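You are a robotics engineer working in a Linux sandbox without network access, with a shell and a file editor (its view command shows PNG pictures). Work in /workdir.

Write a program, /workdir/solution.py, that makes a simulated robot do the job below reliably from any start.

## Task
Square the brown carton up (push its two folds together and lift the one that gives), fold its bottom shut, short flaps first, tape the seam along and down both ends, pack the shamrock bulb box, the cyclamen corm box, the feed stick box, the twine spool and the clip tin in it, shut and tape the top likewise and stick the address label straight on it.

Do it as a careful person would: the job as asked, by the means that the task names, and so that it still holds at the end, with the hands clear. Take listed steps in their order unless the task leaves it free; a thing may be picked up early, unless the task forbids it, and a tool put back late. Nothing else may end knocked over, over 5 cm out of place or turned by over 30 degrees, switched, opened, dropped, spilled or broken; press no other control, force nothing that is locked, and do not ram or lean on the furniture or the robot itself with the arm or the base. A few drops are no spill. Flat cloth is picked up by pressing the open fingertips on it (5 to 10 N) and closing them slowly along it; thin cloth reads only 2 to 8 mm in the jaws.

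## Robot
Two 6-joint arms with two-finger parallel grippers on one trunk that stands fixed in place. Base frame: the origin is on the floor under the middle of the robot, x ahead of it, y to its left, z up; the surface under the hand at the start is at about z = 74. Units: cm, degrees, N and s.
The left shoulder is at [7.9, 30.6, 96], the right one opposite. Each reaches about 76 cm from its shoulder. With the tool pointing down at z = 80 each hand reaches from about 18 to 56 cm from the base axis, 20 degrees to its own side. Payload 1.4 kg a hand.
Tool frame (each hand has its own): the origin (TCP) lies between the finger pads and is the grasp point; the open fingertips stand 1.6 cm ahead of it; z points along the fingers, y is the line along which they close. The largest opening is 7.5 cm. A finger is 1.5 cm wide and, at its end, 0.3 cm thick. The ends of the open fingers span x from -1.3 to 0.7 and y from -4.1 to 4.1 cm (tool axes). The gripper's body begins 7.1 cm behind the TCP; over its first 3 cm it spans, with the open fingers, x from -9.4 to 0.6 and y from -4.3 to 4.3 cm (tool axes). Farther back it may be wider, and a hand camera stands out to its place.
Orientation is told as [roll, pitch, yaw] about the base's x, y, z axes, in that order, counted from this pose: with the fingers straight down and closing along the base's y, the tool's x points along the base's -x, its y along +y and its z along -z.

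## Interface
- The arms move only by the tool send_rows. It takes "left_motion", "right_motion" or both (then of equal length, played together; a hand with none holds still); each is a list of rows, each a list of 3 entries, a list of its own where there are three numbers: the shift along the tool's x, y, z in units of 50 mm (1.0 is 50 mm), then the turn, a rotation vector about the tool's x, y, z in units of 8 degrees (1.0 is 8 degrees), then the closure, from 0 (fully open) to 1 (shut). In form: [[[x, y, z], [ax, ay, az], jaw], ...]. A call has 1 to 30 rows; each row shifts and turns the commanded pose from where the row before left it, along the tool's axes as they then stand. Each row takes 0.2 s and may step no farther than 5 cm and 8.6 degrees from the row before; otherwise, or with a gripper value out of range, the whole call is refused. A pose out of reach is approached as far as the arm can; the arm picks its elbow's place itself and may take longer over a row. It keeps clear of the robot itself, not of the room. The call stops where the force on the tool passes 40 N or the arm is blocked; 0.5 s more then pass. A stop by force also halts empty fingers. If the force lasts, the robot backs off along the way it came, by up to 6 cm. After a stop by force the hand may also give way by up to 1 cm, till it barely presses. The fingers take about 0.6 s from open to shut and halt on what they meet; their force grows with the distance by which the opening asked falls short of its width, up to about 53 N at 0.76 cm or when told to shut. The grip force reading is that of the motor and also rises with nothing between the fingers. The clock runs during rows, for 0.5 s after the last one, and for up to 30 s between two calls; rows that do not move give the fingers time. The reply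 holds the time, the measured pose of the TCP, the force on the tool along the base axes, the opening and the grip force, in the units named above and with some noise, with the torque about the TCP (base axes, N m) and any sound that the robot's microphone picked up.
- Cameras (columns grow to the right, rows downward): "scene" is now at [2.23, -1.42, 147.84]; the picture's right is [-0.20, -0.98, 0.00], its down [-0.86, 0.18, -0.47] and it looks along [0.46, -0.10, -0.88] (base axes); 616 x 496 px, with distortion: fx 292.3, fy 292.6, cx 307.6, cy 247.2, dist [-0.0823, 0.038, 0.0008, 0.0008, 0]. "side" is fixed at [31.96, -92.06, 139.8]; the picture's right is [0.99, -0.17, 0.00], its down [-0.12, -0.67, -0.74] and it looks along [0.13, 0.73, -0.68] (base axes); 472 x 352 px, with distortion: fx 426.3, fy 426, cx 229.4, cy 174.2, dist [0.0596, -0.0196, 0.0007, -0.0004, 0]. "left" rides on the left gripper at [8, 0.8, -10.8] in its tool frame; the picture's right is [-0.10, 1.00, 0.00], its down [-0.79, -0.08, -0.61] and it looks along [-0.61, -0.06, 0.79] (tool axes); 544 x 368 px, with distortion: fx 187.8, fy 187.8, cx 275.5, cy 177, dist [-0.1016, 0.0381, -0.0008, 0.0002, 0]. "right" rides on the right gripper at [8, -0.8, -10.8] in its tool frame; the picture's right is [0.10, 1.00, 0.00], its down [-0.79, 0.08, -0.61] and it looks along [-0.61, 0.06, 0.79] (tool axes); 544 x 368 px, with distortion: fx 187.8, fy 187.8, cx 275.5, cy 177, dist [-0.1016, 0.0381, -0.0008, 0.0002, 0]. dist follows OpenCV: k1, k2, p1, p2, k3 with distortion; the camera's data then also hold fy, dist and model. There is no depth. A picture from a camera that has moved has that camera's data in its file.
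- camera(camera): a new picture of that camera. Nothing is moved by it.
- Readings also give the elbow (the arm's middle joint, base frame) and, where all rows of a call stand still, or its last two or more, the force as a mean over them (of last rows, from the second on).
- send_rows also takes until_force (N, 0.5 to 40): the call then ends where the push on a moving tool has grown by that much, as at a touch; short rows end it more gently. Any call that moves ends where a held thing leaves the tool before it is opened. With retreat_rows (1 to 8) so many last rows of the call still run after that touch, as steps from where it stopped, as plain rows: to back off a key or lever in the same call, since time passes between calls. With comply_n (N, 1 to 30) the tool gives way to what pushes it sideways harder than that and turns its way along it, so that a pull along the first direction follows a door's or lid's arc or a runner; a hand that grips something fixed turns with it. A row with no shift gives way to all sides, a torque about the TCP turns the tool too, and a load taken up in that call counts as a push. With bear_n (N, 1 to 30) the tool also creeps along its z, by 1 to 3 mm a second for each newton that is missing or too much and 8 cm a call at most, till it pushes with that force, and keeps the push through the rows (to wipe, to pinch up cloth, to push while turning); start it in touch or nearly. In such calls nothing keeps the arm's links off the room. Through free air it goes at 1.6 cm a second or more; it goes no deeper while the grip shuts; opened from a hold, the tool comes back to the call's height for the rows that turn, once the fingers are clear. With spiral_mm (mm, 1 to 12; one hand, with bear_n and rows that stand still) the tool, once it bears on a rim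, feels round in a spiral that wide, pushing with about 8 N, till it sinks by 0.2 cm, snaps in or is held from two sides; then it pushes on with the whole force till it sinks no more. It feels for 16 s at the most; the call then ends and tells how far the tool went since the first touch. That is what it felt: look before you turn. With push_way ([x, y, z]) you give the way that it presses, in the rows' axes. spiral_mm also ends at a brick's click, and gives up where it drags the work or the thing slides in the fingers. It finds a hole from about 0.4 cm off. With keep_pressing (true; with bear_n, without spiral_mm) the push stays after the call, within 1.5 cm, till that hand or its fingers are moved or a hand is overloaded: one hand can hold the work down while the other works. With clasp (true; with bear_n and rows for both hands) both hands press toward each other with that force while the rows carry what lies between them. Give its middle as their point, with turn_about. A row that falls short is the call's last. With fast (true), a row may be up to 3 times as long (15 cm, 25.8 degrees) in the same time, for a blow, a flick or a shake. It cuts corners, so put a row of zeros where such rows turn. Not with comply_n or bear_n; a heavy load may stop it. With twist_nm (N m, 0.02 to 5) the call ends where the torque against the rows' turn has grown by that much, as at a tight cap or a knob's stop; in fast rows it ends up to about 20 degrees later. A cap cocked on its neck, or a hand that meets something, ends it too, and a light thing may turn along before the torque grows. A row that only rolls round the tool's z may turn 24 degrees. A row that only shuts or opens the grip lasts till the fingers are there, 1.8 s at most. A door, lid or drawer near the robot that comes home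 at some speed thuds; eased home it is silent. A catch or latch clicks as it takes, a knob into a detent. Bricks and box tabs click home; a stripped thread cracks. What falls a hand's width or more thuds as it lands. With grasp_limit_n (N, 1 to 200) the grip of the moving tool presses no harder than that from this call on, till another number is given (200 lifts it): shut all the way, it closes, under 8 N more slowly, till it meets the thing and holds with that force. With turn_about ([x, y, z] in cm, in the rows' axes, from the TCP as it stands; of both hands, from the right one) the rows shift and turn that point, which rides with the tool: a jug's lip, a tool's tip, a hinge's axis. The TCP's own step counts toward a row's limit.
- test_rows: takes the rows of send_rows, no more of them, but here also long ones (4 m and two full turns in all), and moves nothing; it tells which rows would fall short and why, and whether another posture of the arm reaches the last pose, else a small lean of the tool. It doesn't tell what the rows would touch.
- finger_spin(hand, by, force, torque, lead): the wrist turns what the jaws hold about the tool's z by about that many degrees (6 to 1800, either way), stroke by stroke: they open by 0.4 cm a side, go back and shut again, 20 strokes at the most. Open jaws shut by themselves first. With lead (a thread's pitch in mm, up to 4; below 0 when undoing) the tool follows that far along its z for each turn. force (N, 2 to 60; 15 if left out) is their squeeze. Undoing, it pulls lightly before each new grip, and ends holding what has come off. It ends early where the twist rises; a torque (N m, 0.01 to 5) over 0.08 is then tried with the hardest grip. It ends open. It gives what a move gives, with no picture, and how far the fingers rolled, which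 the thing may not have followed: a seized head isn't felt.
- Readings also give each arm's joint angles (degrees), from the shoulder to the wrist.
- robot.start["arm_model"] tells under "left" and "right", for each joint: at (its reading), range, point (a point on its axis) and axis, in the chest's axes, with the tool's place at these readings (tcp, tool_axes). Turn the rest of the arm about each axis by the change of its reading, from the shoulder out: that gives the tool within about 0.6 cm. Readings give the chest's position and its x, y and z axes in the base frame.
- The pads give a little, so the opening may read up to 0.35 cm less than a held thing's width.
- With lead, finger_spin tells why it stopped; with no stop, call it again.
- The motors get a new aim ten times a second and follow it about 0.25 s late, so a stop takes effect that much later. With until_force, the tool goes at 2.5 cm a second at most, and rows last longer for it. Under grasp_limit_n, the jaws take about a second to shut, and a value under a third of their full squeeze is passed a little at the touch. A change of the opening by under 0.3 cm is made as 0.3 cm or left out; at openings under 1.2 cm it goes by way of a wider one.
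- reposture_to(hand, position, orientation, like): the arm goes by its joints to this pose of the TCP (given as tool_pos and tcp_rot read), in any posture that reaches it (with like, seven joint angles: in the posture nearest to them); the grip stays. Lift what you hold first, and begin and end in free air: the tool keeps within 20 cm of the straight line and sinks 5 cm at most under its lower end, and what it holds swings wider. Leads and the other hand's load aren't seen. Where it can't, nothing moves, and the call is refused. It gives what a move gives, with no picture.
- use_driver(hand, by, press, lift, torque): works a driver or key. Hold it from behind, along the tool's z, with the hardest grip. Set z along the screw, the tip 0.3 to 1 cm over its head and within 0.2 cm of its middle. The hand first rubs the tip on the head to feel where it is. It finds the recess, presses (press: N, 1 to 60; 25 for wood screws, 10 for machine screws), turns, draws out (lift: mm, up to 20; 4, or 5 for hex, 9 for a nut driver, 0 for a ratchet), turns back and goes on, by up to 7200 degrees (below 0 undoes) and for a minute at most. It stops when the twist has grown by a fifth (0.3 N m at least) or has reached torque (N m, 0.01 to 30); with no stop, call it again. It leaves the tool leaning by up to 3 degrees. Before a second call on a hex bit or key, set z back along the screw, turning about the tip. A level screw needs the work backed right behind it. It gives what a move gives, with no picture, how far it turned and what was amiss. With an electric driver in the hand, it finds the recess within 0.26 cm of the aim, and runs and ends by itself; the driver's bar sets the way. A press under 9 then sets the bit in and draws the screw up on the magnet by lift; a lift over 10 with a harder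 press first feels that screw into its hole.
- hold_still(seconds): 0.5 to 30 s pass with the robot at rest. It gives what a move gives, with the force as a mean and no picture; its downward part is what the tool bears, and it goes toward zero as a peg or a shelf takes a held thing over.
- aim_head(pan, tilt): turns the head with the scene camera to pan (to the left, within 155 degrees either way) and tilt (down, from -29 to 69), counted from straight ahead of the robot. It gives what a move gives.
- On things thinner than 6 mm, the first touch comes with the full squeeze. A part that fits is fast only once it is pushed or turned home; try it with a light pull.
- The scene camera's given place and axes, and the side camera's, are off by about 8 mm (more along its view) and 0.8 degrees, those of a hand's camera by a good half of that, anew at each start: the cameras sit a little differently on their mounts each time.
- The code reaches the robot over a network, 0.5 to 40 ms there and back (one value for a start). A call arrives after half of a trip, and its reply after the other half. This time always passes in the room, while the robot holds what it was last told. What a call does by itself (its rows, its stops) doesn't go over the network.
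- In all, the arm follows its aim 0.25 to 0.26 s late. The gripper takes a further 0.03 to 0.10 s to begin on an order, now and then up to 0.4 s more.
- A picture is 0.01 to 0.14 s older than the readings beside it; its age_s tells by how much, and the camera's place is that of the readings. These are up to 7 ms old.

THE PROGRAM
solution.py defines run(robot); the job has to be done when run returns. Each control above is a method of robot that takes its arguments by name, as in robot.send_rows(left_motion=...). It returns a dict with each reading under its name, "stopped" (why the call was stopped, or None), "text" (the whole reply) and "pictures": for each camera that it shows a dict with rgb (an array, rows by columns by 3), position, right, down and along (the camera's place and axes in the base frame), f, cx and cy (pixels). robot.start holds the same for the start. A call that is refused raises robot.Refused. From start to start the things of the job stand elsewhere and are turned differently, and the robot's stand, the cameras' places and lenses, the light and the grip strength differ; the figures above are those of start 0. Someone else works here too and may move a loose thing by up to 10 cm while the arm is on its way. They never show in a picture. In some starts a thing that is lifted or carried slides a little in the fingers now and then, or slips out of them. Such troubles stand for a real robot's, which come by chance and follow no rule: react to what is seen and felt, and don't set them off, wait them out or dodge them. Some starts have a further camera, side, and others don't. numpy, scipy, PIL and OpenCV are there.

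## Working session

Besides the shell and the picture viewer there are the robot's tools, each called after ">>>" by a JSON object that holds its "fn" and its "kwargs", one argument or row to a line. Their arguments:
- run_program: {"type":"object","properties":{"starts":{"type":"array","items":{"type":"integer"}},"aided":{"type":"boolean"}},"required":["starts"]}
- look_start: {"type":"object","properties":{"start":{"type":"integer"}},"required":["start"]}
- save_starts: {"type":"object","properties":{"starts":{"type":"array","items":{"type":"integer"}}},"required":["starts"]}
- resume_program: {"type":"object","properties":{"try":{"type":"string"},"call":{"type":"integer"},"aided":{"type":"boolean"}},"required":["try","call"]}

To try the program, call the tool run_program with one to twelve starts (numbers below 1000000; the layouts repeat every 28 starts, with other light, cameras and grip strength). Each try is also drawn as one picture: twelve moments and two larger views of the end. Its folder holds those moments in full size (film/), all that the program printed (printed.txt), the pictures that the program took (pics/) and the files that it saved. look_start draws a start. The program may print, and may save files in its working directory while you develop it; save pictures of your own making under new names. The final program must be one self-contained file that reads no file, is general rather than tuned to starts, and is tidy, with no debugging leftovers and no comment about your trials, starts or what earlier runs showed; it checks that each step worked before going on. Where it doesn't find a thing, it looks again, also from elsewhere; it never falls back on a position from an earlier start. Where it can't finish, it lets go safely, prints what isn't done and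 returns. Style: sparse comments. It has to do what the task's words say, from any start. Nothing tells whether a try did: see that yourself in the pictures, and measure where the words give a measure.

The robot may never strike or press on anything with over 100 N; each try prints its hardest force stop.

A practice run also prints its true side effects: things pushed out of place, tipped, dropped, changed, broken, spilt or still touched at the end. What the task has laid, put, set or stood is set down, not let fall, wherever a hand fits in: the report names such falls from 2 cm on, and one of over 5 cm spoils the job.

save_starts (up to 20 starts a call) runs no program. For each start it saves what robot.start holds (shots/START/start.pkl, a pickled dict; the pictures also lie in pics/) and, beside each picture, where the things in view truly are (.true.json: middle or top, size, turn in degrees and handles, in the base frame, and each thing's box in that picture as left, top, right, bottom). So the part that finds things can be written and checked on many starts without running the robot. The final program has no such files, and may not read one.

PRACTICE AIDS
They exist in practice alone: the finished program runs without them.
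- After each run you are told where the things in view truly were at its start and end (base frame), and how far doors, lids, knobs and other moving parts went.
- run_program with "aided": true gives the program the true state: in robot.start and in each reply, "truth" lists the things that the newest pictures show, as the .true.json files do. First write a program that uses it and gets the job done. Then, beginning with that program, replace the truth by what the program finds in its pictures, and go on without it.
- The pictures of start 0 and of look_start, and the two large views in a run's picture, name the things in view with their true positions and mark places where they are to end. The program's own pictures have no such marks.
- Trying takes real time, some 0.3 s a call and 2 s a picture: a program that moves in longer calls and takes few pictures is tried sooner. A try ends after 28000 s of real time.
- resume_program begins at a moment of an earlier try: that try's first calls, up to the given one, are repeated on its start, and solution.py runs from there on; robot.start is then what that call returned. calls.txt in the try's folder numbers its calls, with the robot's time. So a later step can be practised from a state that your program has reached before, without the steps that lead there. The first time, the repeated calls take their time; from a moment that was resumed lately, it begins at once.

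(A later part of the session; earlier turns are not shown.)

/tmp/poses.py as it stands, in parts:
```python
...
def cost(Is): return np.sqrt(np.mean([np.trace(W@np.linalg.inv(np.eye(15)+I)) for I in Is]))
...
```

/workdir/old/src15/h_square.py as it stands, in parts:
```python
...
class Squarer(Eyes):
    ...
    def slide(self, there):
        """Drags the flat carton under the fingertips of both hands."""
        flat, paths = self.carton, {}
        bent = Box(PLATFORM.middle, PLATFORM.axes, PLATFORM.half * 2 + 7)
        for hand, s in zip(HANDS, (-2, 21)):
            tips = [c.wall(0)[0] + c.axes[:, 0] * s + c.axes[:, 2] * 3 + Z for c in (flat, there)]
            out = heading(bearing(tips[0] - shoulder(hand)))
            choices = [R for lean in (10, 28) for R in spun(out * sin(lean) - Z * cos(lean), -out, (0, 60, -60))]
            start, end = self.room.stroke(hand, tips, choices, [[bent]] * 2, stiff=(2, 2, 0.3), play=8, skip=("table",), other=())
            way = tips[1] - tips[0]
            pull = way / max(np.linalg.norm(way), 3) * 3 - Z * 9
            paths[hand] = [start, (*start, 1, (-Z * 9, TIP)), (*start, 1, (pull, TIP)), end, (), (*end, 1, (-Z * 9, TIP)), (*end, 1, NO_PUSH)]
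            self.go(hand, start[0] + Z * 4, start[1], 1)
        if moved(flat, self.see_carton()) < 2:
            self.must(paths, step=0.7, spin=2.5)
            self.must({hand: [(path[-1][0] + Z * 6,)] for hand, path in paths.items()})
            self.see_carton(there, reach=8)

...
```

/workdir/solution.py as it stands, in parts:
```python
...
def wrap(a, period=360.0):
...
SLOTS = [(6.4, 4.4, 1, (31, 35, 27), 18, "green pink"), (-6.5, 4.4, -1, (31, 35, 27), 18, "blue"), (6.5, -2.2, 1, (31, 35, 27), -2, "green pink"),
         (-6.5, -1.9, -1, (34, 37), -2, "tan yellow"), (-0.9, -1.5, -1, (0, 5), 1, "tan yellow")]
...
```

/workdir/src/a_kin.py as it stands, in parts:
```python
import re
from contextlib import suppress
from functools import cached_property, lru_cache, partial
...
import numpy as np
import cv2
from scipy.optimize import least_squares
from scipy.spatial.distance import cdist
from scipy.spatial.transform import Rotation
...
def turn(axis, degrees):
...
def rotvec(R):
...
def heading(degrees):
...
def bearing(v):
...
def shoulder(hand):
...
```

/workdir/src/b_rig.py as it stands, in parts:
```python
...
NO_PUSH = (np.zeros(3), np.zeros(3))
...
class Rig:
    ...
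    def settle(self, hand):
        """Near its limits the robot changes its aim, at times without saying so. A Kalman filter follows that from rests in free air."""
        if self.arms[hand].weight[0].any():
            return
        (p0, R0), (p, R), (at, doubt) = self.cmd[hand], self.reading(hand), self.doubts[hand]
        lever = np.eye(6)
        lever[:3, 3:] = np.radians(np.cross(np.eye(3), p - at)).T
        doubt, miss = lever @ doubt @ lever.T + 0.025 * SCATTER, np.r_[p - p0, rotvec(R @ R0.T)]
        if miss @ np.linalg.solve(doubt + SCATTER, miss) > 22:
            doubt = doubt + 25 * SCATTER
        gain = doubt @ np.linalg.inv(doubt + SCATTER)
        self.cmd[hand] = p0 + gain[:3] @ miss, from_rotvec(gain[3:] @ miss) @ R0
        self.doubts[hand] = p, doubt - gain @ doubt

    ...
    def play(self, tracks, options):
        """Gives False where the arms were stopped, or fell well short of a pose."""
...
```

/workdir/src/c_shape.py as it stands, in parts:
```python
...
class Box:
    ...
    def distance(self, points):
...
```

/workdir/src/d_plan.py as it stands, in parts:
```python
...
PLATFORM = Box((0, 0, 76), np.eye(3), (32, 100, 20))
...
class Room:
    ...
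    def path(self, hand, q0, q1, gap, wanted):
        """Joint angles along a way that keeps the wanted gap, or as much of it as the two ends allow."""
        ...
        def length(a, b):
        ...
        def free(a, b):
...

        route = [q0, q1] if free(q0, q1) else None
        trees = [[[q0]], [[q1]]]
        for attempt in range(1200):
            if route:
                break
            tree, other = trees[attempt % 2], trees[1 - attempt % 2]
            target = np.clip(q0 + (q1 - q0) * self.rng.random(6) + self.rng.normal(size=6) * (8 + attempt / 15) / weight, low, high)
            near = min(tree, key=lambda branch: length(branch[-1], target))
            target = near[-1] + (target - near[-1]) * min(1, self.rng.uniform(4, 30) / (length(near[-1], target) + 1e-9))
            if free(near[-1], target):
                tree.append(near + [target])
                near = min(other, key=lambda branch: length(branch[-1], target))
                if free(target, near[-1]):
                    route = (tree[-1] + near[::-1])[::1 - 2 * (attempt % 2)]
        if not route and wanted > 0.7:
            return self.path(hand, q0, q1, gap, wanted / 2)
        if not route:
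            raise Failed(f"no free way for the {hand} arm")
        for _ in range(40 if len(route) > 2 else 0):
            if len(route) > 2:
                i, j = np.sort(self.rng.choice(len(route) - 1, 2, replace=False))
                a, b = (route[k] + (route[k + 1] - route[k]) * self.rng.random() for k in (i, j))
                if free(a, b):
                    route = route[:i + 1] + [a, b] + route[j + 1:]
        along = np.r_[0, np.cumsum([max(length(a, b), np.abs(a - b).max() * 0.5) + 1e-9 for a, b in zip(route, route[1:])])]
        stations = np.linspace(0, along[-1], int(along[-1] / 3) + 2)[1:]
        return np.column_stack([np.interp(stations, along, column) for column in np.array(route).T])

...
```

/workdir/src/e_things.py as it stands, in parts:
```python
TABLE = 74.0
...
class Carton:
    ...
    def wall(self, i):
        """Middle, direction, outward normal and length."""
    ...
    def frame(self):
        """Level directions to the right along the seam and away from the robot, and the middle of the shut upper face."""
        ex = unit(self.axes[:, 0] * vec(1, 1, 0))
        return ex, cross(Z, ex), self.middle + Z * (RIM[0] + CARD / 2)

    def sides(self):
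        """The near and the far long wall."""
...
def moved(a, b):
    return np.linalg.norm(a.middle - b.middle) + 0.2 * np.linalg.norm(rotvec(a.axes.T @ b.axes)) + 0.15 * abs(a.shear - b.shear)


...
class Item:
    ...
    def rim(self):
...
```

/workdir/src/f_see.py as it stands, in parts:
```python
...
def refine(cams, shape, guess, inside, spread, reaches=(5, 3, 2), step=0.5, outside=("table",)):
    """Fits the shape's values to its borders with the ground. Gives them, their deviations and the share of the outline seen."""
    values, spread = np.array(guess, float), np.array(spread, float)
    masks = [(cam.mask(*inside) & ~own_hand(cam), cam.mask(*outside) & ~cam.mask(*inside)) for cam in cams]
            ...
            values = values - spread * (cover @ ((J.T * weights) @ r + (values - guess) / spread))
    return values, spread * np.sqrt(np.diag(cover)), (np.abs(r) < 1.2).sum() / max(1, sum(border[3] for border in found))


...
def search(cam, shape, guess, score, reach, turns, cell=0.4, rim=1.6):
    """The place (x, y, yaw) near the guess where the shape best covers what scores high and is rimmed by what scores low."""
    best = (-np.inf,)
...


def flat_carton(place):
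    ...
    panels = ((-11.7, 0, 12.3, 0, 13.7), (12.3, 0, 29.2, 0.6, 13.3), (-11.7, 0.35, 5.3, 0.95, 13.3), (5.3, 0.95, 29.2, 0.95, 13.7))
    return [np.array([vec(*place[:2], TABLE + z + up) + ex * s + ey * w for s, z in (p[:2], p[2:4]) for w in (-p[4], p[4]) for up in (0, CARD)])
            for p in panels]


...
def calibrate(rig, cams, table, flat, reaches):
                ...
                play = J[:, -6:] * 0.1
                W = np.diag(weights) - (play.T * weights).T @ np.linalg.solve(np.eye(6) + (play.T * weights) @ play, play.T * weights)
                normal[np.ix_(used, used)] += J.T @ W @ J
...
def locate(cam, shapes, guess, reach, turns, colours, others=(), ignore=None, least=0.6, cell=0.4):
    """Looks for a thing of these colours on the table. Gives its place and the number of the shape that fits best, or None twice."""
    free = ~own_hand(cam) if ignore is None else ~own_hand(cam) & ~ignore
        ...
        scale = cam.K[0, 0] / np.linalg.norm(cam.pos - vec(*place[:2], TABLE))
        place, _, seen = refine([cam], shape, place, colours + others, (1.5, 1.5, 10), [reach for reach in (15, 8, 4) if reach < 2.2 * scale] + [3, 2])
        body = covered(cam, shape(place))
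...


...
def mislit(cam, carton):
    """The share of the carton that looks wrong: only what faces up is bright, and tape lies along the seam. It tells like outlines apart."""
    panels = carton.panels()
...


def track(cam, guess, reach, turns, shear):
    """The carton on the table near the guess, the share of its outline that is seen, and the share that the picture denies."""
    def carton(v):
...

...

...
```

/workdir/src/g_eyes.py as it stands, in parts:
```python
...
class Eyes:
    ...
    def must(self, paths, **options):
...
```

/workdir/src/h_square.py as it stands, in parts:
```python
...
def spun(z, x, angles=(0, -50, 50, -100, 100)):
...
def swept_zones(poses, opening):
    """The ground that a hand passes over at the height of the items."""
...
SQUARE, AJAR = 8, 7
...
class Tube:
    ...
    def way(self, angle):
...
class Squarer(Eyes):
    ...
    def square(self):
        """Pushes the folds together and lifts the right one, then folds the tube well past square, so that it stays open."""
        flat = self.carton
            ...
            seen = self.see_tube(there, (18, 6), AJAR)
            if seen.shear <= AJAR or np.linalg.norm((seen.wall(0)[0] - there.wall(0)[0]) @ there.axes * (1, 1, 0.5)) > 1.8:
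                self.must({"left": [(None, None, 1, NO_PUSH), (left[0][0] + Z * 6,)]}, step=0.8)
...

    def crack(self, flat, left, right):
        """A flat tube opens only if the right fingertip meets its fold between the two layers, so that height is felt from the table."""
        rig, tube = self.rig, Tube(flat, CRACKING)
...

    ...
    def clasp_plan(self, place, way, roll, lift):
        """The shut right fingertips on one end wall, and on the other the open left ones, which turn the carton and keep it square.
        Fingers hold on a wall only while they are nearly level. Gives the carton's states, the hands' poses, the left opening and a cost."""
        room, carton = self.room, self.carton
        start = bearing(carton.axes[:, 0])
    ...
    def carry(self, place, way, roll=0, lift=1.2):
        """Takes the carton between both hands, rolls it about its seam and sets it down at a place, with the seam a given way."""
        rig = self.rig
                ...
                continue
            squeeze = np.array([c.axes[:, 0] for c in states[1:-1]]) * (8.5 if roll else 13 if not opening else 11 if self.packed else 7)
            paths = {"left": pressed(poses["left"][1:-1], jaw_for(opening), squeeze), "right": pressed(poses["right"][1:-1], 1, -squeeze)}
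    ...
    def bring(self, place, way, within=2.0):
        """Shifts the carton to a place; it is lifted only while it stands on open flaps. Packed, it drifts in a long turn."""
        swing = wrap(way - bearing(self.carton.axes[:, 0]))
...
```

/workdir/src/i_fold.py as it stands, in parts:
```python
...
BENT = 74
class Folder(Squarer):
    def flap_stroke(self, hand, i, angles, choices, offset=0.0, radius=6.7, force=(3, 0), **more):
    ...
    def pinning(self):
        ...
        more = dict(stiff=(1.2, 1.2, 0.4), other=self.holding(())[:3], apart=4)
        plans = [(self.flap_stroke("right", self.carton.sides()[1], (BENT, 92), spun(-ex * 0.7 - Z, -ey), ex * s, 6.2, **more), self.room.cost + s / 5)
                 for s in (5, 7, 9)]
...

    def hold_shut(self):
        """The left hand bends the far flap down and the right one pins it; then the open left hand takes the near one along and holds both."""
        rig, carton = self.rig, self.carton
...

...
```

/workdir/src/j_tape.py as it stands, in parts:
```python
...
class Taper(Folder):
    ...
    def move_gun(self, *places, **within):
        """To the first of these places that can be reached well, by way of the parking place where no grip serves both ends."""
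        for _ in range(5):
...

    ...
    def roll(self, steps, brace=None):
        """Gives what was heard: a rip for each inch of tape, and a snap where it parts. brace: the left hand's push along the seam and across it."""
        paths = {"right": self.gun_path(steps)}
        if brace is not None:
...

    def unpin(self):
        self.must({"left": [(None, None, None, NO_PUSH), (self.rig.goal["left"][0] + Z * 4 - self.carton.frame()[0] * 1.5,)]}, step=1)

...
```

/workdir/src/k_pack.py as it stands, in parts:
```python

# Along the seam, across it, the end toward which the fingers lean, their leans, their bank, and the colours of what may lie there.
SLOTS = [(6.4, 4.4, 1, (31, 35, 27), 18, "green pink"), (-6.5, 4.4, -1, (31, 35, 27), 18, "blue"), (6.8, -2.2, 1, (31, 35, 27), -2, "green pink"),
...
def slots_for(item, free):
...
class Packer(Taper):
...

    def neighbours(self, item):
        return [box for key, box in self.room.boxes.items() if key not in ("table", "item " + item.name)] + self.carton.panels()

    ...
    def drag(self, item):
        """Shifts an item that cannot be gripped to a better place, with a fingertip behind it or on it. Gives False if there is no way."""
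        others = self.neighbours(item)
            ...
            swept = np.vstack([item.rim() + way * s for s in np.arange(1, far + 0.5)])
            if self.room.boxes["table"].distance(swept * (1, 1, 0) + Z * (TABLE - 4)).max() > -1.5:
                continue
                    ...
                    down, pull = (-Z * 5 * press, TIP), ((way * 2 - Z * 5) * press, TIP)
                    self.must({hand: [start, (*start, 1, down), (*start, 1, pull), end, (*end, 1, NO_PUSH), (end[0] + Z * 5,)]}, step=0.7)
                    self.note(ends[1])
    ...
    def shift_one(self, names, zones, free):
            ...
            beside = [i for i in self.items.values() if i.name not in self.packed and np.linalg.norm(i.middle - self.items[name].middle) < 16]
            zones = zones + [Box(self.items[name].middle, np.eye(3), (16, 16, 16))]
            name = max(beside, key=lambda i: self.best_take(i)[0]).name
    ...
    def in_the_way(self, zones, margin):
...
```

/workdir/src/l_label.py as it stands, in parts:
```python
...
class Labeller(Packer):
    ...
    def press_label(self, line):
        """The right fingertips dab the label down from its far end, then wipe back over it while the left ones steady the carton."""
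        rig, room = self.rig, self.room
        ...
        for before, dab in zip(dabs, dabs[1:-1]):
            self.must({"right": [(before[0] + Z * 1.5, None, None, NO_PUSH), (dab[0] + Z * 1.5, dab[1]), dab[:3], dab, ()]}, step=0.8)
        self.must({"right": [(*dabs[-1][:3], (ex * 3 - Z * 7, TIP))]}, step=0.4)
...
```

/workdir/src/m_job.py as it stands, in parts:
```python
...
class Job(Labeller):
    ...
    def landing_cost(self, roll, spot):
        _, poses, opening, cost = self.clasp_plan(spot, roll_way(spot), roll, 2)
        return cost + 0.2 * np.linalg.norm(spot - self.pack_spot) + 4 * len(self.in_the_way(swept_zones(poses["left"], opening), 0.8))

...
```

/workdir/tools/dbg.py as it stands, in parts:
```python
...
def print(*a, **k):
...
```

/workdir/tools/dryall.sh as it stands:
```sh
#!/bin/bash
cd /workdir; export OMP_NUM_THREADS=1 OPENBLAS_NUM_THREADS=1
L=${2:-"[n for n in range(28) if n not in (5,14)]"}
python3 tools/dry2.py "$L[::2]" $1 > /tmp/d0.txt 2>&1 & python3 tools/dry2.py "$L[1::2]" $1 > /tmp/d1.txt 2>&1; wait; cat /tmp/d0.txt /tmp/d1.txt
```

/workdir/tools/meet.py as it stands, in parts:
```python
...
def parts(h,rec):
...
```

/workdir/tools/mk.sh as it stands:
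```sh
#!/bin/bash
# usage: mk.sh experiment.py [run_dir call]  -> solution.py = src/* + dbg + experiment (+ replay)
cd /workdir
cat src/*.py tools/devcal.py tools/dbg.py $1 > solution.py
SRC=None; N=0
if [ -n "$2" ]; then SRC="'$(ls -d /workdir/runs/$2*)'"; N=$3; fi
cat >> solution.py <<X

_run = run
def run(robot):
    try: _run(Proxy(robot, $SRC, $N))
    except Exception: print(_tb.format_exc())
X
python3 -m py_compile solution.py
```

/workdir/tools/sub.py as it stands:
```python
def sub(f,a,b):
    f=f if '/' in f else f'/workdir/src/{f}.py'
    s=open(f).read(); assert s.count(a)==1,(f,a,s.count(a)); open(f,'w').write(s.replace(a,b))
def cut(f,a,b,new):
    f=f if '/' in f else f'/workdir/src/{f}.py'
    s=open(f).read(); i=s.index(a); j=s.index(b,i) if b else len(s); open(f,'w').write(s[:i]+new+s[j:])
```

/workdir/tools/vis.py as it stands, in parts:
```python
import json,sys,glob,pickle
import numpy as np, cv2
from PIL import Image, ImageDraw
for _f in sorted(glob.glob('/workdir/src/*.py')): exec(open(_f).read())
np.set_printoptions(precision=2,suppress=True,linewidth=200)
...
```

```bash
cd /workdir && python3 - <<'E'
import sys; sys.path.insert(0,'tools')
from sub import *
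sub('b_rig','Near its limits the robot changes its aim, at times without saying so. A Kalman filter follows that from rests in free air.','Near its limits the robot may change its aim unasked; a Kalman filter follows that from rests in free air.')
sub('d_plan','''        along = np.r_[0, np.cumsum([max(length(a, b), np.abs(a - b).max() * 0.5) + 1e-9 for a, b in zip(route, route[1:])])]
''','''        legs = [max(length(a, b), np.abs(a - b).max() * 0.5) + 1e-9 for a, b in zip(route, route[1:])]
        along = np.r_[0, np.cumsum(legs)]
''')
sub('e_things','Level directions to the right along the seam and away from the robot, and the middle of the shut upper face.','Level directions along the seam to the right and away from the robot, and the shut upper face\'s middle.')
sub('e_things','''    return np.linalg.norm(a.middle - b.middle) + 0.2 * np.linalg.norm(rotvec(a.axes.T @ b.axes)) + 0.15''','''    turned = np.linalg.norm(rotvec(a.axes.T @ b.axes))
    return np.linalg.norm(a.middle - b.middle) + 0.2 * turned + 0.15''')
sub('f_see',"Fits the shape's values to its borders with the ground. Gives them, their deviations and the share of the outline seen.","Fits the shape's values to its borders with the ground. Gives them and the share of the outline that is seen.")
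sub('f_see','return values, spread * np.sqrt(np.diag(cover)), (np.abs','return values, (np.abs')
for f in ('f_see','g_eyes'):
    p=f'src/{f}.py'; s=open(p).read(); open(p,'w').write(s.replace(', _, seen = refine(',', seen = refine('))
sub('f_see','The place (x, y, yaw) near the guess where the shape best covers what scores high and is rimmed by what scores low.','The place (x, y, yaw) near the guess where the shape best covers high scores and is rimmed by low ones.')
sub('f_see',' + ex * s + ey * w for s, z in',' + ex * s + ey * w\n                      for s, z in')
sub('f_see','''                W = np.diag(weights) - (play.T * weights).T @ np.linalg.solve(np.eye(6) + (play.T * weights) @ play, play.T * weights)''','''                weighted = play.T * weights
                W = np.diag(weights) - weighted.T @ np.linalg.solve(np.eye(6) + weighted @ play, weighted)''')
sub('f_see','Looks for a thing of these colours on the table. Gives its place and the number of the shape that fits best, or None twice.','The place of a thing of these colours on the table and the number of its best shape, or None twice.')
sub('f_see','The share of the carton that looks wrong: only what faces up is bright, and tape lies along the seam. It tells like outlines apart.','The share of the carton that looks wrong, since only what faces up is bright and tape lies along the seam.')
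sub('f_see','The carton on the table near the guess, the share of its outline that is seen, and the share that the picture denies.','The carton near the guess, the share of its outline that is seen, and the share that the picture denies.')
sub('h_square','Pushes the folds together and lifts the right one, then folds the tube well past square, so that it stays open.','Pushes the folds together, lifts the right one and folds the tube past square, so that it stays open.')
sub('h_square','''            if seen.shear <= AJAR or np.linalg.norm((seen.wall(0)[0] - there.wall(0)[0]) @ there.axes * (1, 1, 0.5)) > 1.8:''','''            shift = (seen.wall(0)[0] - there.wall(0)[0]) @ there.axes
            if seen.shear <= AJAR or np.linalg.norm(shift * (1, 1, 0.5)) > 1.8:''')
sub('h_square','A flat tube opens only if the right fingertip meets its fold between the two layers, so that height is felt from the table.','The right fingertip has to meet the fold between its two layers, so its height is felt from the table.')
cut('h_square','The shut right fingertips on one end wall','"""','''The shut right fingertips on one end wall, and on the other the open left ones, which turn the carton and
        keep it square. Fingers hold on a wall only while they are nearly level.
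        Gives the carton's states, the hands' poses, the left opening and a cost.''')
sub('h_square','Takes the carton between both hands, rolls it about its seam and sets it down at a place, with the seam a given way.','Takes the carton between both hands, rolls it about its seam and sets it down with the seam a given way.')
sub('h_square','''            squeeze = np.array([c.axes[:, 0] for c in states[1:-1]]) * (8.5 if roll else 13 if not opening else 11 if self.packed else 7)''','''            force = 8.5 if roll else 13 if not opening else 11 if self.packed else 7
            squeeze = np.array([c.axes[:, 0] for c in states[1:-1]]) * force''')
sub('h_square','Shifts the carton to a place; it is lifted only while it stands on open flaps. Packed, it drifts in a long turn.','Shifts the carton, lifted only while it stands on open flaps. Packed, it would drift in one long turn.')
cut('i_fold','        plans = [(self.flap_stroke','\n\n','''        far, choices = self.carton.sides()[1], spun(-ex * 0.7 - Z, -ey)
        plans = [(self.flap_stroke("right", far, (BENT, 92), choices, ex * s, 6.2, **more), self.room.cost + s / 5)
                 for s in (5, 7, 9)]
        return min(plans, key=lambda plan: plan[1])[0]''')
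sub('i_fold','The left hand bends the far flap down and the right one pins it; then the open left hand takes the near one along and holds both.','''The left hand bends the far flap down and the right one pins it.
        Then the open left hand takes the near flap along and holds both.''')
sub('j_tape','To the first of these places that can be reached well, by way of the parking place where no grip serves both ends.','To the first of these places that is reached well; by way of the parking place if no one grip serves.')
sub('j_tape',"where it parts. brace:","where it parts.\n        brace:")
sub('j_tape','''        self.must({"left": [(None, None, None, NO_PUSH), (self.rig.goal["left"][0] + Z * 4 - self.carton.frame()[0] * 1.5,)]}, step=1)''','''        above = self.rig.goal["left"][0] + Z * 4 - self.carton.frame()[0] * 1.5
        self.must({"left": [(None, None, None, NO_PUSH), (above,)]}, step=1)''')
sub('k_pack','# Along the seam, across it, the end toward which the fingers lean, their leans, their bank, and the colours of what may lie there.','# Along the seam, across it, the end that the fingers lean to, their leans and bank, and the colours of what goes there.')
sub('k_pack','Shifts an item that cannot be gripped to a better place, with a fingertip behind it or on it. Gives False if there is no way.','Shifts an item that cannot be gripped, with a fingertip behind it or on it. False if there is no way.')
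sub('k_pack','''                    self.must({hand: [start, (*start, 1, down), (*start, 1, pull), end, (*end, 1, NO_PUSH), (end[0] + Z * 5,)]}, step=0.7)''','''                    path = [start, (*start, 1, down), (*start, 1, pull), end, (*end, 1, NO_PUSH), (end[0] + Z * 5,)]
                    self.must({hand: path}, step=0.7)''')
sub('l_label','The right fingertips dab the label down from its far end, then wipe back over it while the left ones steady the carton.','The right fingertips dab the label down and wipe back over it, while the left ones steady the carton.')
sub('l_label','''            self.must({"right": [(before[0] + Z * 1.5, None, None, NO_PUSH), (dab[0] + Z * 1.5, dab[1]), dab[:3], dab, ()]}, step=0.8)''','''            hop = [(before[0] + Z * 1.5, None, None, NO_PUSH), (dab[0] + Z * 1.5, dab[1])]
            self.must({"right": hop + [dab[:3], dab, ()]}, step=0.8)''')
sub('m_job','''        return cost + 0.2 * np.linalg.norm(spot - self.pack_spot) + 4 * len(self.in_the_way(swept_zones(poses["left"], opening), 0.8))''','''        blocking = self.in_the_way(swept_zones(poses["left"], opening), 0.8)
        return cost + 0.2 * np.linalg.norm(spot - self.pack_spot) + 4 * len(blocking)''')
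sub('a_kin','import re\n','''"""Erects a flat carton, tapes its bottom, packs it, tapes its top and labels it.

Units are cm, degrees and N, in the base frame. The head and the arms are first calibrated from pictures of the table.
Things are found by fitting their outlines to pictures, and forces come from aiming the soft joints past what is touched.
"""
import re
''')
sub('a_kin','import numpy as np\nimport cv2\n','import cv2\nimport numpy as np\n')
sub('a_kin','Things are found by fitting their outlines to pictures, and forces come from aiming the soft joints past what is touched.','Things are found by fitting their outlines to pictures; forces come from aiming the soft joints past what is touched.')
for f,t in dict(b_rig='Cameras and motion',c_shape='Clearance and paths',e_things='The things',f_see='Seeing',g_eyes='Keeping track',h_square='Squaring and turning the carton',i_fold='Folding',j_tape='Taping',k_pack='Packing',l_label='Labelling',m_job='The job').items():
    p=f'src/{f}.py'; s=open(p).read().lstrip('\n'); open(p,'w').write(f'\n\n# ---- {t} ----\n\n'+s)
E
python3 tools/wrap.py -w; grep -n "refine(" src/*.py | cut -c1-110; python3 tools/unused.py; cat src/*.py | wc; diff <(cat old/src23/*.py) <(cat src/*.py) | grep '^>' | awk 'match($0,/^> +/) && RLENGTH>45 {print prev; print} {prev=$0}' | cut -c3- | head -90
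```

```text
src/f_see.py:77:def refine(cams, shape, guess, inside, spread, reaches=(5, 3, 2), step=0.5, outside=("table",)
src/f_see.py:246:        place, seen = refine([cam], shape, place, colours + others, (1.5, 1.5, 10),
src/f_see.py:306:    values, seen = refine([cam], lambda v: gun_solids(*gun(v))[1:], (1, 0, aside, 0, 0), colo
src/f_see.py:327:    label, seen = refine([cam], lambda p: feeder_shape(p)[1:], place, ("white",), (1.5, 1.5, 
src/f_see.py:350:    values, seen = refine([cam], shape, np.r_[place, droop], ("white",), (1, 1, 8, droop / 4 
src/f_see.py:366:    return refine([cam], shape, place, ("grey", "white"), (2, 2, 4))[0]
src/f_see.py:399:    values, seen = refine([cam], shape, np.r_[place, 0], ("card", "tape"), (2, 2, 6, shear + 
src/g_eyes.py:84:            after, seen = refine(cams[-1:], flat_carton, flat, ("card",), (2, 2, 5))
unused Camera printed
unused Camera sheen
unused run
   2559   16347  127692
    return np.vstack([*arm, tool @ R.T + p]), np.r_[4.5, 4.5, 4.5, 4.5, 5.5, 5.3, 4.2, 3.7, 3.5, 3.5, 4, 3.3, 3.7,
                                                    np.zeros(len(tool))]
            target = near[-1] + (target - near[-1]) * min(1,
                                                          self.rng.uniform(4, 30) / (length(near[-1], target) + 1e-9))
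        out, bent = heading(bearing(tips[0] - shoulder(hand))), Box(PLATFORM.middle, PLATFORM.axes,
                                                                    PLATFORM.half * 2 + 7)
                if clear > 2.1 and self.room.boxes["table"].distance(there.rim() * (1, 1, 0)
                                                                     + Z * (TABLE - 4)).max() < -0.3:
                start, end = self.room.stroke(hand, [at.middle + offset for at in ends], choices,
                                              [self.carton.panels() + [at.box()] for at in ends],
                                              [self.carton.panels() + [at.box()] for at in ends],
                                              stiff=(0.6, 0.6, 0.3), wanted=1.5, play=play,
                                              stiff=(0.6, 0.6, 0.3), wanted=1.5, play=play,
                                              skip=("item " + item.name,), other=())
                self.packed[name] = slots_for(self.items[name],
                                              [slot for slot in SLOTS if slot not in self.packed.values()])[0]
```

```bash
cd /workdir && python3 - <<'E'
import sys; sys.path.insert(0,'tools')
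from sub import *
cut('c_shape','    return np.vstack([*arm,','\n\n','''    radii = np.r_[4.5, 4.5, 4.5, 4.5, 5.5, 5.3, 4.2, 3.7, 3.5, 3.5, 4, 3.3, 3.7, np.zeros(len(tool))]
    return np.vstack([*arm, tool @ R.T + p]), radii''')
cut('d_plan','            target = near[-1] + (target','            if free(near','''            share = min(1, self.rng.uniform(4, 30) / (length(near[-1], target) + 1e-9))
            target = near[-1] + (target - near[-1]) * share
''')
cut('h_square','        out, bent =','        choices','''        out = heading(bearing(tips[0] - shoulder(hand)))
        bent = Box(PLATFORM.middle, PLATFORM.axes, PLATFORM.half * 2 + 7)
''')
cut('k_pack','if clear > 2.1 and self.room','< -0.3','if clear > 2.1 and self.overhang(there.rim()) ')
sub('k_pack','if self.room.boxes["table"].distance(swept * (1, 1, 0) + Z * (TABLE - 4)).max() > -1.5','if self.overhang(swept) > -1.5')
sub('k_pack','''    def neighbours(self, item):''','''    def overhang(self, points):
        return self.room.boxes["table"].distance(points * (1, 1, 0) + Z * (TABLE - 4)).max()

    def free_slots(self):
        return [slot for slot in SLOTS if slot not in self.packed.values()]

    def neighbours(self, item):''')
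sub('k_pack','self.items[name], [slot for slot in SLOTS if slot not in self.packed.values()]','self.items[name], self.free_slots()')
cut('m_job','slots_for(self.items[name],\n','[0]\n','slots_for(self.items[name], self.free_slots())')
E
python3 tools/wrap.py; diff <(cat old/src23/*.py) <(cat src/*.py) | grep '^>' | cut -c3- | grep -B1 -E '^\s+(\+|if .* else|else|and|or|\|) ' | cut -c1-125 | head -70; tools/dryall.sh 99 "[0,9,13,20]" | cut -c1-200 | tail
```

```text
            target = np.clip(q0 + (q1 - q0) * self.rng.random(6)
                             + self.rng.normal(size=6) * (8 + attempt / 15) / weight, low, high)
--
        return hand in self.loads and (self.rig.opening(hand) < self.loads[hand][1] - 1.5
                                       or f"({hand} hand): the held thing left" in stop)
--
        tips = {h: [c.wall(i)[0] - c.wall(i)[1] * 4.5 * ups[1] + c.axes[:, 2] * (1.5 + low) * ups[2]
                    + c.wall(i)[2] * (CARD / 2 + 3 * off) + Z * 2.5 * off
--
            left = room.stroke("left", tips["left"], choices, scenes, opening=CLASP, stiff=(30, 0.8, 30), play=15
                               if roll else 30, slack=2, dip=9, other=())
--

                      + [p for z in (-2.9, 2.9)
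--
        if np.linalg.norm(rig.goal["right"][0] - p - Z * 8
                          + R[:, 2] * 2) > 2.5 or abs(wrap(self.gun[2] - before[2])) > 15:
--
            beside = [i for i in self.items.values() if i.name not in self.packed
                      and np.linalg.norm(i.middle - self.items[name].middle) < 16]
        return [name for name, item in self.items.items() if name not in self.packed
                and any(z.distance(item.rim()).min() < margin for z in zones)]
--
    print("Not done: " + "; ".join(name for name, _ in steps) + "."
          if steps else "The parcel is packed, taped and labelled.")
     1:squaring_cost/cracking costr 21
20: r[ 44. -28.] s[ 41. -28.] p[ 41. -28.] sh>30,-0 cy>30,12 slide[-3. -1.]-21 8s Traceback (most recent call last):
  File "/workdir/tools/dry2.py", line 66, in <module>
    for STEP,(name,f) in enumerate(J.steps()[:upto]): f(); NOTE+=["|"] if STEP in (1,5) else []
                                                      ~^^
  File "<string>", line 78, in open_up
  File "<string>", line 159, in square
TypeError: _ot() missing 1 required positional argument: 'hover'

     1:squaring_cost/cracking costr 72
```

```bash
cd /workdir && grep -n "hover\|see_tube" tools/dry2.py tools/dry_more.py | cut -c1-200; python3 - <<'E'
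import sys; sys.path.insert(0,'tools')
from sub import *
cut('d_plan','            target = np.clip(q0','            near = min(tree','''            scatter = self.rng.normal(size=6) * (8 + attempt / 15) / weight
            target = np.clip(q0 + (q1 - q0) * self.rng.random(6) + scatter, low, high)
''')
sub('h_square',''' play=15
                               if roll''','''
                               play=15 if roll''')
cut('j_tape','        if np.linalg.norm(rig.goal["right"][0] - p - Z * 8\n',' > 2.5 or','''        shift = rig.goal["right"][0] - p - Z * 8 + R[:, 2] * 2
        if np.linalg.norm(shift)''')
cut('k_pack','            beside = [','            zones = zones','''            beside = [i for i in self.items.values()
                      if i.name not in self.packed and np.linalg.norm(i.middle - self.items[name].middle) < 16]
''')
cut('k_pack','        return [name for name, item in self.items.items()','\n\n','''        return [name for name, item in self.items.items()
                if name not in self.packed and any(z.distance(item.rim()).min() < margin for z in zones)]''')
cut('m_job','    print("Not done',None,'''    if steps:
        print("Not done: " + "; ".join(name for name, _ in steps) + ".")
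    else:
        print("The parcel is packed, taped and labelled.")
''')
E
sed -i 's/,hover)/)/g' tools/dry2.py tools/dry_more.py; python3 tools/wrap.py; tools/dryall.sh 99 "[0,9,13,20]" | cut -c1-160 | tail -8
cat > /tmp/fail_label.py <<'E'
def find_label(*a): return None
E
cat exp/job.py /tmp/fail_label.py > /tmp/job_fl.py; tools/mk.sh /tmp/job_fl.py 118_start36 492
```

```text
tools/dry_more.py:24:def _ot(s,flat,left,right,hover):
tools/dry_more.py:32:Dry.see_tube=_st
0: r[ 47. -25.] s[ 43.5 -17. ] p[ 41. -17.] tw>33,10 fe>38,2 cy>36,20 [r-59 l1] | d R d d d R cy>36,20 R d | sh>43,12 nodrag-fe tw>33,17 fe>36,4 cl>36,2 d d 52s
     2:carry/clasp_plan costr 14; 3:fold_flaps/fold_short reachr 4.3; 4:carry/clasp_plan costr 46; 4:tape_seam/hold_shut reachr 6; 4:tape_seam/take_gun reachr 6
13: r[ 47. -27.] s[ 41. -17.] p[ 41. -25.] tw>33,2 sh>36,12 slide[-8.  0.]0 [r-70 l40] | d R d d d R R d | nodrag-cy fe>46,-3 drag-cy[-11.   4.] cy>36,12 cl>36,
     1:squaring_cost/bracing costl 169; 1:squaring_cost/cracking costr 40; 3:fold_flaps/fold_short reachr 4.4; 4:carry/clasp_plan costr 39; 4:_c/carry reachr 4.
9: r[ 44. -17.] s[ 43.5 -17. ] p[ 41. -21.] sh>30,14 fe>40,12 slide[-2.  4.]-15 [r-60 l2] | d R d d d fe>36,4 R R d | cy>30,17 tw>28,-0 cl>30,-0 d d 52s FAIL 9 
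     1:squaring_cost/cracking costr 21; 4:carry/clasp_plan costr 46; 4:tape_seam/hold_shut reachr 6; 4:tape_seam/take_gun reachr 6; 5:carry/clasp_plan costr 46;
20: r[ 44. -28.] s[ 41. -28.] p[ 41. -28.] sh>30,-0 cy>30,12 slide[-3. -1.]-21 [r-59 l27] | d R d d d R R d | drag-cl[-4.  3.] cl>30,-10 d d 56s FAIL 9 the jaws
     1:squaring_cost/cracking costr 72; 2:carry/clasp_plan costr 28; 2:carry/clasp_plan costl 14; 2:_c/carry hitl feeder l 0.9; 4:carry/clasp_plan costr 75; 4:_
```

>>> {"fn": "resume_program", "kwargs": {
  "try": "118_start36",
  "call": 492,
  "aided": true
}}

```text
start 36: the program ran to its end; ended at 1533 s after 121 calls; force stops 0; side effects: none; picture: runs/120_start36/film.png
truly, at the start (base frame, cm): brown carton middle [48.2, -15.7, 74.2], turned -67.0 degrees; shamrock bulb box middle [43.4, 31.4, 76.0], turned -11.0 degrees; brown carton inside top [44.1, -17.4, 82.8], turned -67.0 degrees; cyclamen corm box middle [36.6, 17.3, 76.0], turned 165.0 degrees; feed stick box middle [36.3, 4.6, 75.2], turned 81.0 degrees; twine spool middle [50.9, 8.7, 75.9], turned 70.0 degrees; clip tin middle [54.5, 25.5, 75.5], turned -22.0 degrees; address label middle [60.2, 8.6, 81.5], turned -95.0 degrees; brown carton left bottom flap middle [38.5, -16.0, 74.9], turned to 0.0 degrees (shut 90.0, open 0.0); brown carton front bottom flap middle [39.6, -19.4, 74.2], turned to 0.0 degrees (shut 90.0, open 0.0); brown carton left wall middle [46.8, -12.5, 74.9], turned to 2.0 degrees (shut 90.0, open 0.0); brown carton back bottom flap middle [46.2, -35.0, 75.2], turned to 0.0 degrees (shut 90.0, open 0.0); brown carton left top flap middle [55.1, -9.0, 74.9], turned to 0.0 degrees (shut 90.0, open 0.0); brown carton front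 top flap middle [56.8, -12.1, 74.2], turned to 0.0 degrees (shut 90.0, open 0.0); label feeder middle [62.8, 8.4, 77.7], turned -95.0 degrees; brown carton back wall middle [54.8, -31.4, 75.2], turned to 178.0 degrees (shut 90.0, open 0.0)
truly, at the end (base frame, cm): brown carton middle [49.8, -12.4, 79.2], turned -42.0 degrees; address label middle [60.8, 8.7, 81.6], turned -95.0 degrees; brown carton back wall middle [38.1, -25.2, 79.3], turned to 90.0 degrees (shut 90.0, open 0.0); red tape gun middle [50.2, -61.0, 76.9], turned -100.0 degrees; brown carton back top flap middle [41.0, -22.0, 84.3], turned to 90.2 degrees (shut 90.0, open 0.0); spider plantlet middle [49.9, 68.3, 79.8], turned 90.0 degrees; brown carton right top flap middle [49.8, -24.1, 84.0], turned to 90.0 degrees (shut 90.0, open 0.0); spider plantlet middle [56.9, 68.3, 79.8], turned 90.0 degrees; brown carton right wall middle [52.9, -27.0, 79.3], turned to 90.0 degrees (shut 90.0, open 0.0); brown carton left top flap middle [38.1, -13.5, 84.0], turned to 90.0 degrees (shut 90.0, open 0.0)
truly, parts that move: brown carton left bottom flap turns from 90 (shut) to 0 (open) degrees: 0 at the start, 0 to 0 on the way, 0 at the end; brown carton front bottom flap turns from 90 (shut) to 0 (open) degrees: 0 at the start, 0 to 0 on the way, 0 at the end; brown carton left wall turns from 90 (shut) to 0 (open) degrees: 2 at the start, 2 to 90 on the way, 90 at the end; brown carton back bottom flap turns from 90 (shut) to 0 (open) degrees: 0 at the start, 0 to 0 on the way, 0 at the end; brown carton left top flap turns from 90 (shut) to 0 (open) degrees: 0 at the start, 0 to 90 on the way, 90 at the end; brown carton front top flap turns from 90 (shut) to 0 (open) degrees: 0 at the start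, 0 to 90.3 on the way, 90.3 at the end; brown carton back wall turns from 90 (shut) to 0 (open) degrees: 178 at the start, 90 to 178 on the way, 90 at the end; brown carton back top flap turns from 90 (shut) to 0 (open) degrees: 90.2 at the start, 90.2 to 90.2 on the way, 90.2 at the end
```

```bash
cd /workdir && rm -rf old/src24 && cp -r src old/src24 && cat src/*.py > solution.py && python3 -m py_compile solution.py && md5sum solution.py
```

```text
9096cc82cbfb8dc117aefda6f506816b  solution.py
```

>>> {"fn": "run_program", "kwargs": {
  "starts": [148,149,150,152,153,160,162,167,158,154,155,163]
}}

```text
start 148: the program ran to its end; ended at 1530 s after 587 calls; force stops 0; side effects: none; picture: runs/121_start148/film.png
truly, at the start (base frame, cm): brown carton middle [48.2, -15.7, 74.2], turned -67.0 degrees; shamrock bulb box middle [43.4, 31.4, 76.0], turned -11.0 degrees; brown carton inside top [44.1, -17.4, 82.8], turned -67.0 degrees; cyclamen corm box middle [36.6, 17.3, 76.0], turned 165.0 degrees; feed stick box middle [36.3, 4.6, 75.2], turned 81.0 degrees; twine spool middle [50.9, 8.7, 75.9], turned 70.0 degrees; clip tin middle [54.5, 25.5, 75.5], turned -22.0 degrees; address label middle [60.2, 8.6, 81.5], turned -95.0 degrees; brown carton left bottom flap middle [38.5, -16.0, 74.9], turned to 0.0 degrees (shut 90.0, open 0.0); brown carton front bottom flap middle [39.6, -19.4, 74.2], turned to 0.0 degrees (shut 90.0, open 0.0); brown carton left wall middle [46.8, -12.5, 74.9], turned to 2.0 degrees (shut 90.0, open 0.0); brown carton back bottom flap middle [46.2, -35.0, 75.2], turned to 0.0 degrees (shut 90.0, open 0.0); brown carton left top flap middle [55.1, -9.0, 74.9], turned to 0.0 degrees (shut 90.0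, open 0.0); brown carton back wall middle [54.8, -31.4, 75.2], turned to 178.0 degrees (shut 90.0, open 0.0); brown carton right bottom flap middle [47.9, -38.1, 74.5], turned to -0.0 degrees (shut 90.0, open 0.0); brown carton front top flap middle [56.8, -12.1, 74.2], turned to 0.0 degrees (shut 90.0, open 0.0)
truly, at the end (base frame, cm): shamrock bulb box middle [50.7, -19.5, 76.7], turned -41.0 degrees; brown carton inside top [43.7, -18.3, 74.8], turned -42.0 degrees; cyclamen corm box middle [47.0, -24.4, 76.7], turned 139.0 degrees; feed stick box middle [41.7, -11.0, 75.9], turned -39.0 degrees; twine spool middle [37.1, -15.1, 76.6], turned -171.0 degrees; clip tin middle [42.0, -19.2, 75.8], turned 37.0 degrees; address label middle [40.5, -21.2, 84.5], turned -132.0 degrees; brown carton back wall middle [37.9, -24.8, 79.2], turned to 90.0 degrees (shut 90.0, open 0.0); brown carton back top flap middle [40.8, -21.6, 84.3], turned to 90.2 degrees (shut 90.0, open 0.0); spider plantlet middle [49.9, 68.3, 79.8], turned 90.0 degrees; red tape gun middle [52.8, -51.8, 76.9], turned -14.0 degrees; brown carton right top flap middle [49.6, -23.6, 83.9], turned to 90.0 degrees (shut 90.0, open 0.0); brown carton right wall middle [52.8, -26.5, 79.2], turned to 90.0 degrees (shut 90.0, open 0.0); brown carton back bottom flap middle [40.8, -21.6, 74.2], turned to 90.0 degrees (shut 90.0, open 0.0); spider plantlet middle [56.9, 68.3, 79.8], turned 90.0 degrees; brown carton left top flap middle [37.8, -13.1, 83.9], turned to 90.0 degrees (shut 90.0, open 0.0)
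truly, parts that move: brown carton left bottom flap turns from 90 (shut) to 0 (open) degrees: 0 at the start, 0 to 130.8 on the way, 89.7 at the end; brown carton front bottom flap turns from 90 (shut) to 0 (open) degrees: 0 at the start, -0.7 to 90.3 on the way, 90 at the end; brown carton left wall turns from 90 (shut) to 0 (open) degrees: 2 at the start, 2 to 135 on the way, 90 at the end; brown carton back bottom flap turns from 90 (shut) to 0 (open) degrees: 0 at the start, 0 to 90.3 on the way, 90 at the end; brown carton left top flap turns from 90 (shut) to 0 (open) degrees: 0 at the start, 0 to 127.9 on the way, 90 at the end; brown carton back wall turns from 90 (shut) to 0 (open) degrees: 178 at the start, 45 to 178 on the way, 90 at the end; brown carton right bottom flap turns from 90 (shut) to 0 (open) degrees: -0 at the start, -0 to 127.3 on the way, 89.7 at the end; brown carton front top flap turns from 90 (shut) to 0 (open) degrees: 0 at the start, 0 to 90.3 on the way, 90.2 at the end
The parcel is packed, taped and labelled.

start 149: the program ran to its end; ended at 1490 s after 801 calls; force stops 0; side effects: none; picture: runs/121_start149/film.png
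truly, at the start (base frame, cm): brown carton middle [37.0, -19.0, 74.2], turned -73.0 degrees; shamrock bulb box middle [37.9, 1.1, 76.0], turned 152.0 degrees; brown carton inside top [32.7, -20.3, 82.8], turned -73.0 degrees; cyclamen corm box middle [30.2, 27.9, 76.0], turned -170.0 degrees; feed stick box middle [41.3, 13.0, 75.2], turned 34.0 degrees; twine spool middle [52.2, 25.0, 75.9], turned -69.0 degrees; clip tin middle [62.5, 21.8, 75.5], turned 86.0 degrees; address label middle [53.4, 9.4, 81.5], turned -98.0 degrees; brown carton left wall middle [36.0, -15.7, 74.9], turned to 2.0 degrees (shut 90.0, open 0.0); brown carton left bottom flap middle [27.4, -18.2, 74.9], turned to 0.0 degrees (shut 90.0, open 0.0); brown carton front bottom flap middle [28.0, -21.7, 74.2], turned to 0.0 degrees (shut 90.0, open 0.0); brown carton left top flap middle [44.6, -13.1, 74.9], turned to 0.0 degrees (shut 90.0, open 0.0); brown carton front top flap middle [46.0, -16.4, 74.2], turned to 0.0 degrees (shut 90.0, open 0.0); brown carton back wall middle [41.8, -35.3, 75.2], turned to 178.0 degrees (shut 90.0, open 0.0); brown carton back bottom flap middle [32.8, -38.0, 75.2], turned to 0.0 degrees (shut 90.0, open 0.0); brown carton back top flap middle [50.8, -32.7, 75.2], turned to 0.0 degrees (shut 90.0, open 0.0)
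truly, at the end (base frame, cm): brown carton middle [44.3, -16.8, 74.2], turned -92.0 degrees; shamrock bulb box middle [30.3, 15.3, 76.0], turned -120.0 degrees; brown carton inside top [39.9, -16.6, 82.8], turned -92.0 degrees; cyclamen corm box middle [30.2, 27.9, 76.0], turned -170.0 degrees; feed stick box middle [40.1, 17.5, 75.2], turned -80.0 degrees; twine spool middle [52.2, 25.0, 75.9], turned -69.0 degrees; clip tin middle [62.5, 21.8, 75.5], turned 86.0 degrees; address label middle [53.4, 9.4, 81.5], turned -98.0 degrees; brown carton right bottom flap middle [34.7, -30.9, 82.5], turned to 0.0 degrees (shut 90.0, open 0.0); spider plantlet middle [44.9, 63.3, 79.8], turned 90.0 degrees; brown carton back bottom flap middle [34.8, -21.0, 90.9], turned to 0.1 degrees (shut 90.0, open 0.0); brown carton right wall middle [43.7, -31.3, 82.5], turned to 74.2 degrees (shut 90.0, open 0.0); brown carton back wall middle [44.1, -21.4, 90.9], turned to 105.8 degrees (shut 90.0, open 0.0); spider plantlet middle [51.9, 63.3, 79.8], turned 90.0 degrees; red tape gun middle [50.4, -57.4, 76.9], turned -29.0 degrees; brown carton right top flap middle [52.7, -31.7, 82.5], turned to 0.1 degrees (shut 90.0, open 0.0)
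truly, parts that move: brown carton left wall turns from 90 (shut) to 0 (open) degrees: 2 at the start, 2 to 129.8 on the way, 74.2 at the end; brown carton left bottom flap turns from 90 (shut) to 0 (open) degrees: 0 at the start, 0 to 0 on the way, 0 at the end; brown carton front bottom flap turns from 90 (shut) to 0 (open) degrees: 0 at the start, 0 to 0.7 on the way, 0.7 at the end; brown carton left top flap turns from 90 (shut) to 0 (open) degrees: 0 at the start, 0 to 0 on the way, 0 at the end; brown carton front top flap turns from 90 (shut) to 0 (open) degrees: 0 at the start, 0 to 1.2 on the way, 1.2 at the end; brown carton back wall turns from 90 (shut) to 0 (open) degrees: 178 at the start, 50.2 to 178 on the way, 105.8 at the end; brown carton back bottom flap turns from 90 (shut) to 0 (open) degrees: 0 at the start, 0 to 0.1 on the way, 0.1 at the end; brown carton back top flap turns from 90 (shut) to 0 (open) degrees: 0 at the start, 0 to 0.1 on the way, 0.1 at the end
Trouble in standing the carton up: the carton did not come to its place.
Trouble in standing the carton up: the carton did not come to its place.
Trouble in standing the carton up: the carton did not come to its place.
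Trouble in standing the carton up: the carton did not come to its place.
Trouble in standing the carton up: the carton did not come to its place.
Trouble in standing the carton up: the carton did not come to its place.
Trouble in standing the carton up: the carton did not come to its place.
Trouble in standing the carton up: the carton did not come to its place.
Not done: standing the carton up; folding the bottom flaps; shutting and taping the bottom; turning the carton over; packing; folding the top flaps; shutting and taping the top; sticking the label on.

start 150: the program ran to its end; ended at 1540 s after 600 calls; force stops 0; side effects: none; picture: runs/121_start150/film.png
truly, at the start (base frame, cm): brown carton middle [45.5, -23.7, 74.2], turned -115.0 degrees; shamrock bulb box middle [28.7, -3.9, 76.0], turned -74.0 degrees; brown carton inside top [41.5, -21.9, 82.8], turned -115.0 degrees; cyclamen corm box middle [45.5, -0.8, 76.0], turned -97.0 degrees; feed stick box middle [45.0, 13.6, 75.2], turned -137.0 degrees; twine spool middle [31.5, 12.3, 75.9], turned 20.0 degrees; clip tin middle [36.5, -0.5, 75.5], turned -180.0 degrees; address label middle [54.1, -1.2, 81.5], turned -84.0 degrees; brown carton front bottom flap middle [37.0, -19.8, 74.2], turned to 0.0 degrees (shut 90.0, open 0.0); brown carton left bottom flap middle [38.8, -16.8, 74.9], turned to 0.0 degrees (shut 90.0, open 0.0); brown carton back bottom flap middle [29.9, -35.3, 75.2], turned to 0.0 degrees (shut 90.0, open 0.0); brown carton left wall middle [47.0, -20.6, 74.9], turned to 2.0 degrees (shut 90.0, open 0.0); brown carton back wall middle [38.5, -39.2, 75.2], turned to 178.0 degrees (shut 90.0, open 0.0); brown carton right bottom flap middle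 [28.8, -38.6, 74.5], turned to -0.0 degrees (shut 90.0, open 0.0); brown carton front top flap middle [54.1, -27.7, 74.2], turned to 0.0 degrees (shut 90.0, open 0.0); spider plantlet middle [44.9, 58.3, 79.8], turned 90.0 degrees
truly, at the end (base frame, cm): brown carton middle [48.6, -18.8, 79.2], turned -50.0 degrees; shamrock bulb box middle [48.5, -27.0, 76.7], turned 132.0 degrees; brown carton inside top [42.0, -24.4, 74.8], turned -50.0 degrees; cyclamen corm box middle [44.2, -31.4, 76.7], turned 130.0 degrees; feed stick box middle [40.4, -17.5, 75.9], turned -45.0 degrees; twine spool middle [35.1, -20.7, 76.6], turned 89.0 degrees; clip tin middle [39.6, -25.2, 75.8], turned 171.0 degrees; address label middle [38.7, -26.0, 84.5], turned -138.0 degrees; spider plantlet middle [44.9, 58.3, 79.8], turned 90.0 degrees; brown carton back wall middle [35.4, -30.0, 79.2], turned to 90.3 degrees (shut 90.0, open 0.0); brown carton back top flap middle [38.7, -27.2, 84.3], turned to 90.2 degrees (shut 90.0, open 0.0); brown carton right top flap middle [47.0, -30.5, 83.9], turned to 89.9 degrees (shut 90.0, open 0.0); red tape gun middle [43.5, -67.1, 76.9], turned 6.0 degrees; spider plantlet middle [51.9, 58.3, 79.8], turned 90.0 degrees; blue vial middle [46.5, 69.0, 78.1], turned 90.0 degrees; brown carton right wall middle [49.8, -33.8, 79.2], turned to 89.7 degrees (shut 90.0, open 0.0)
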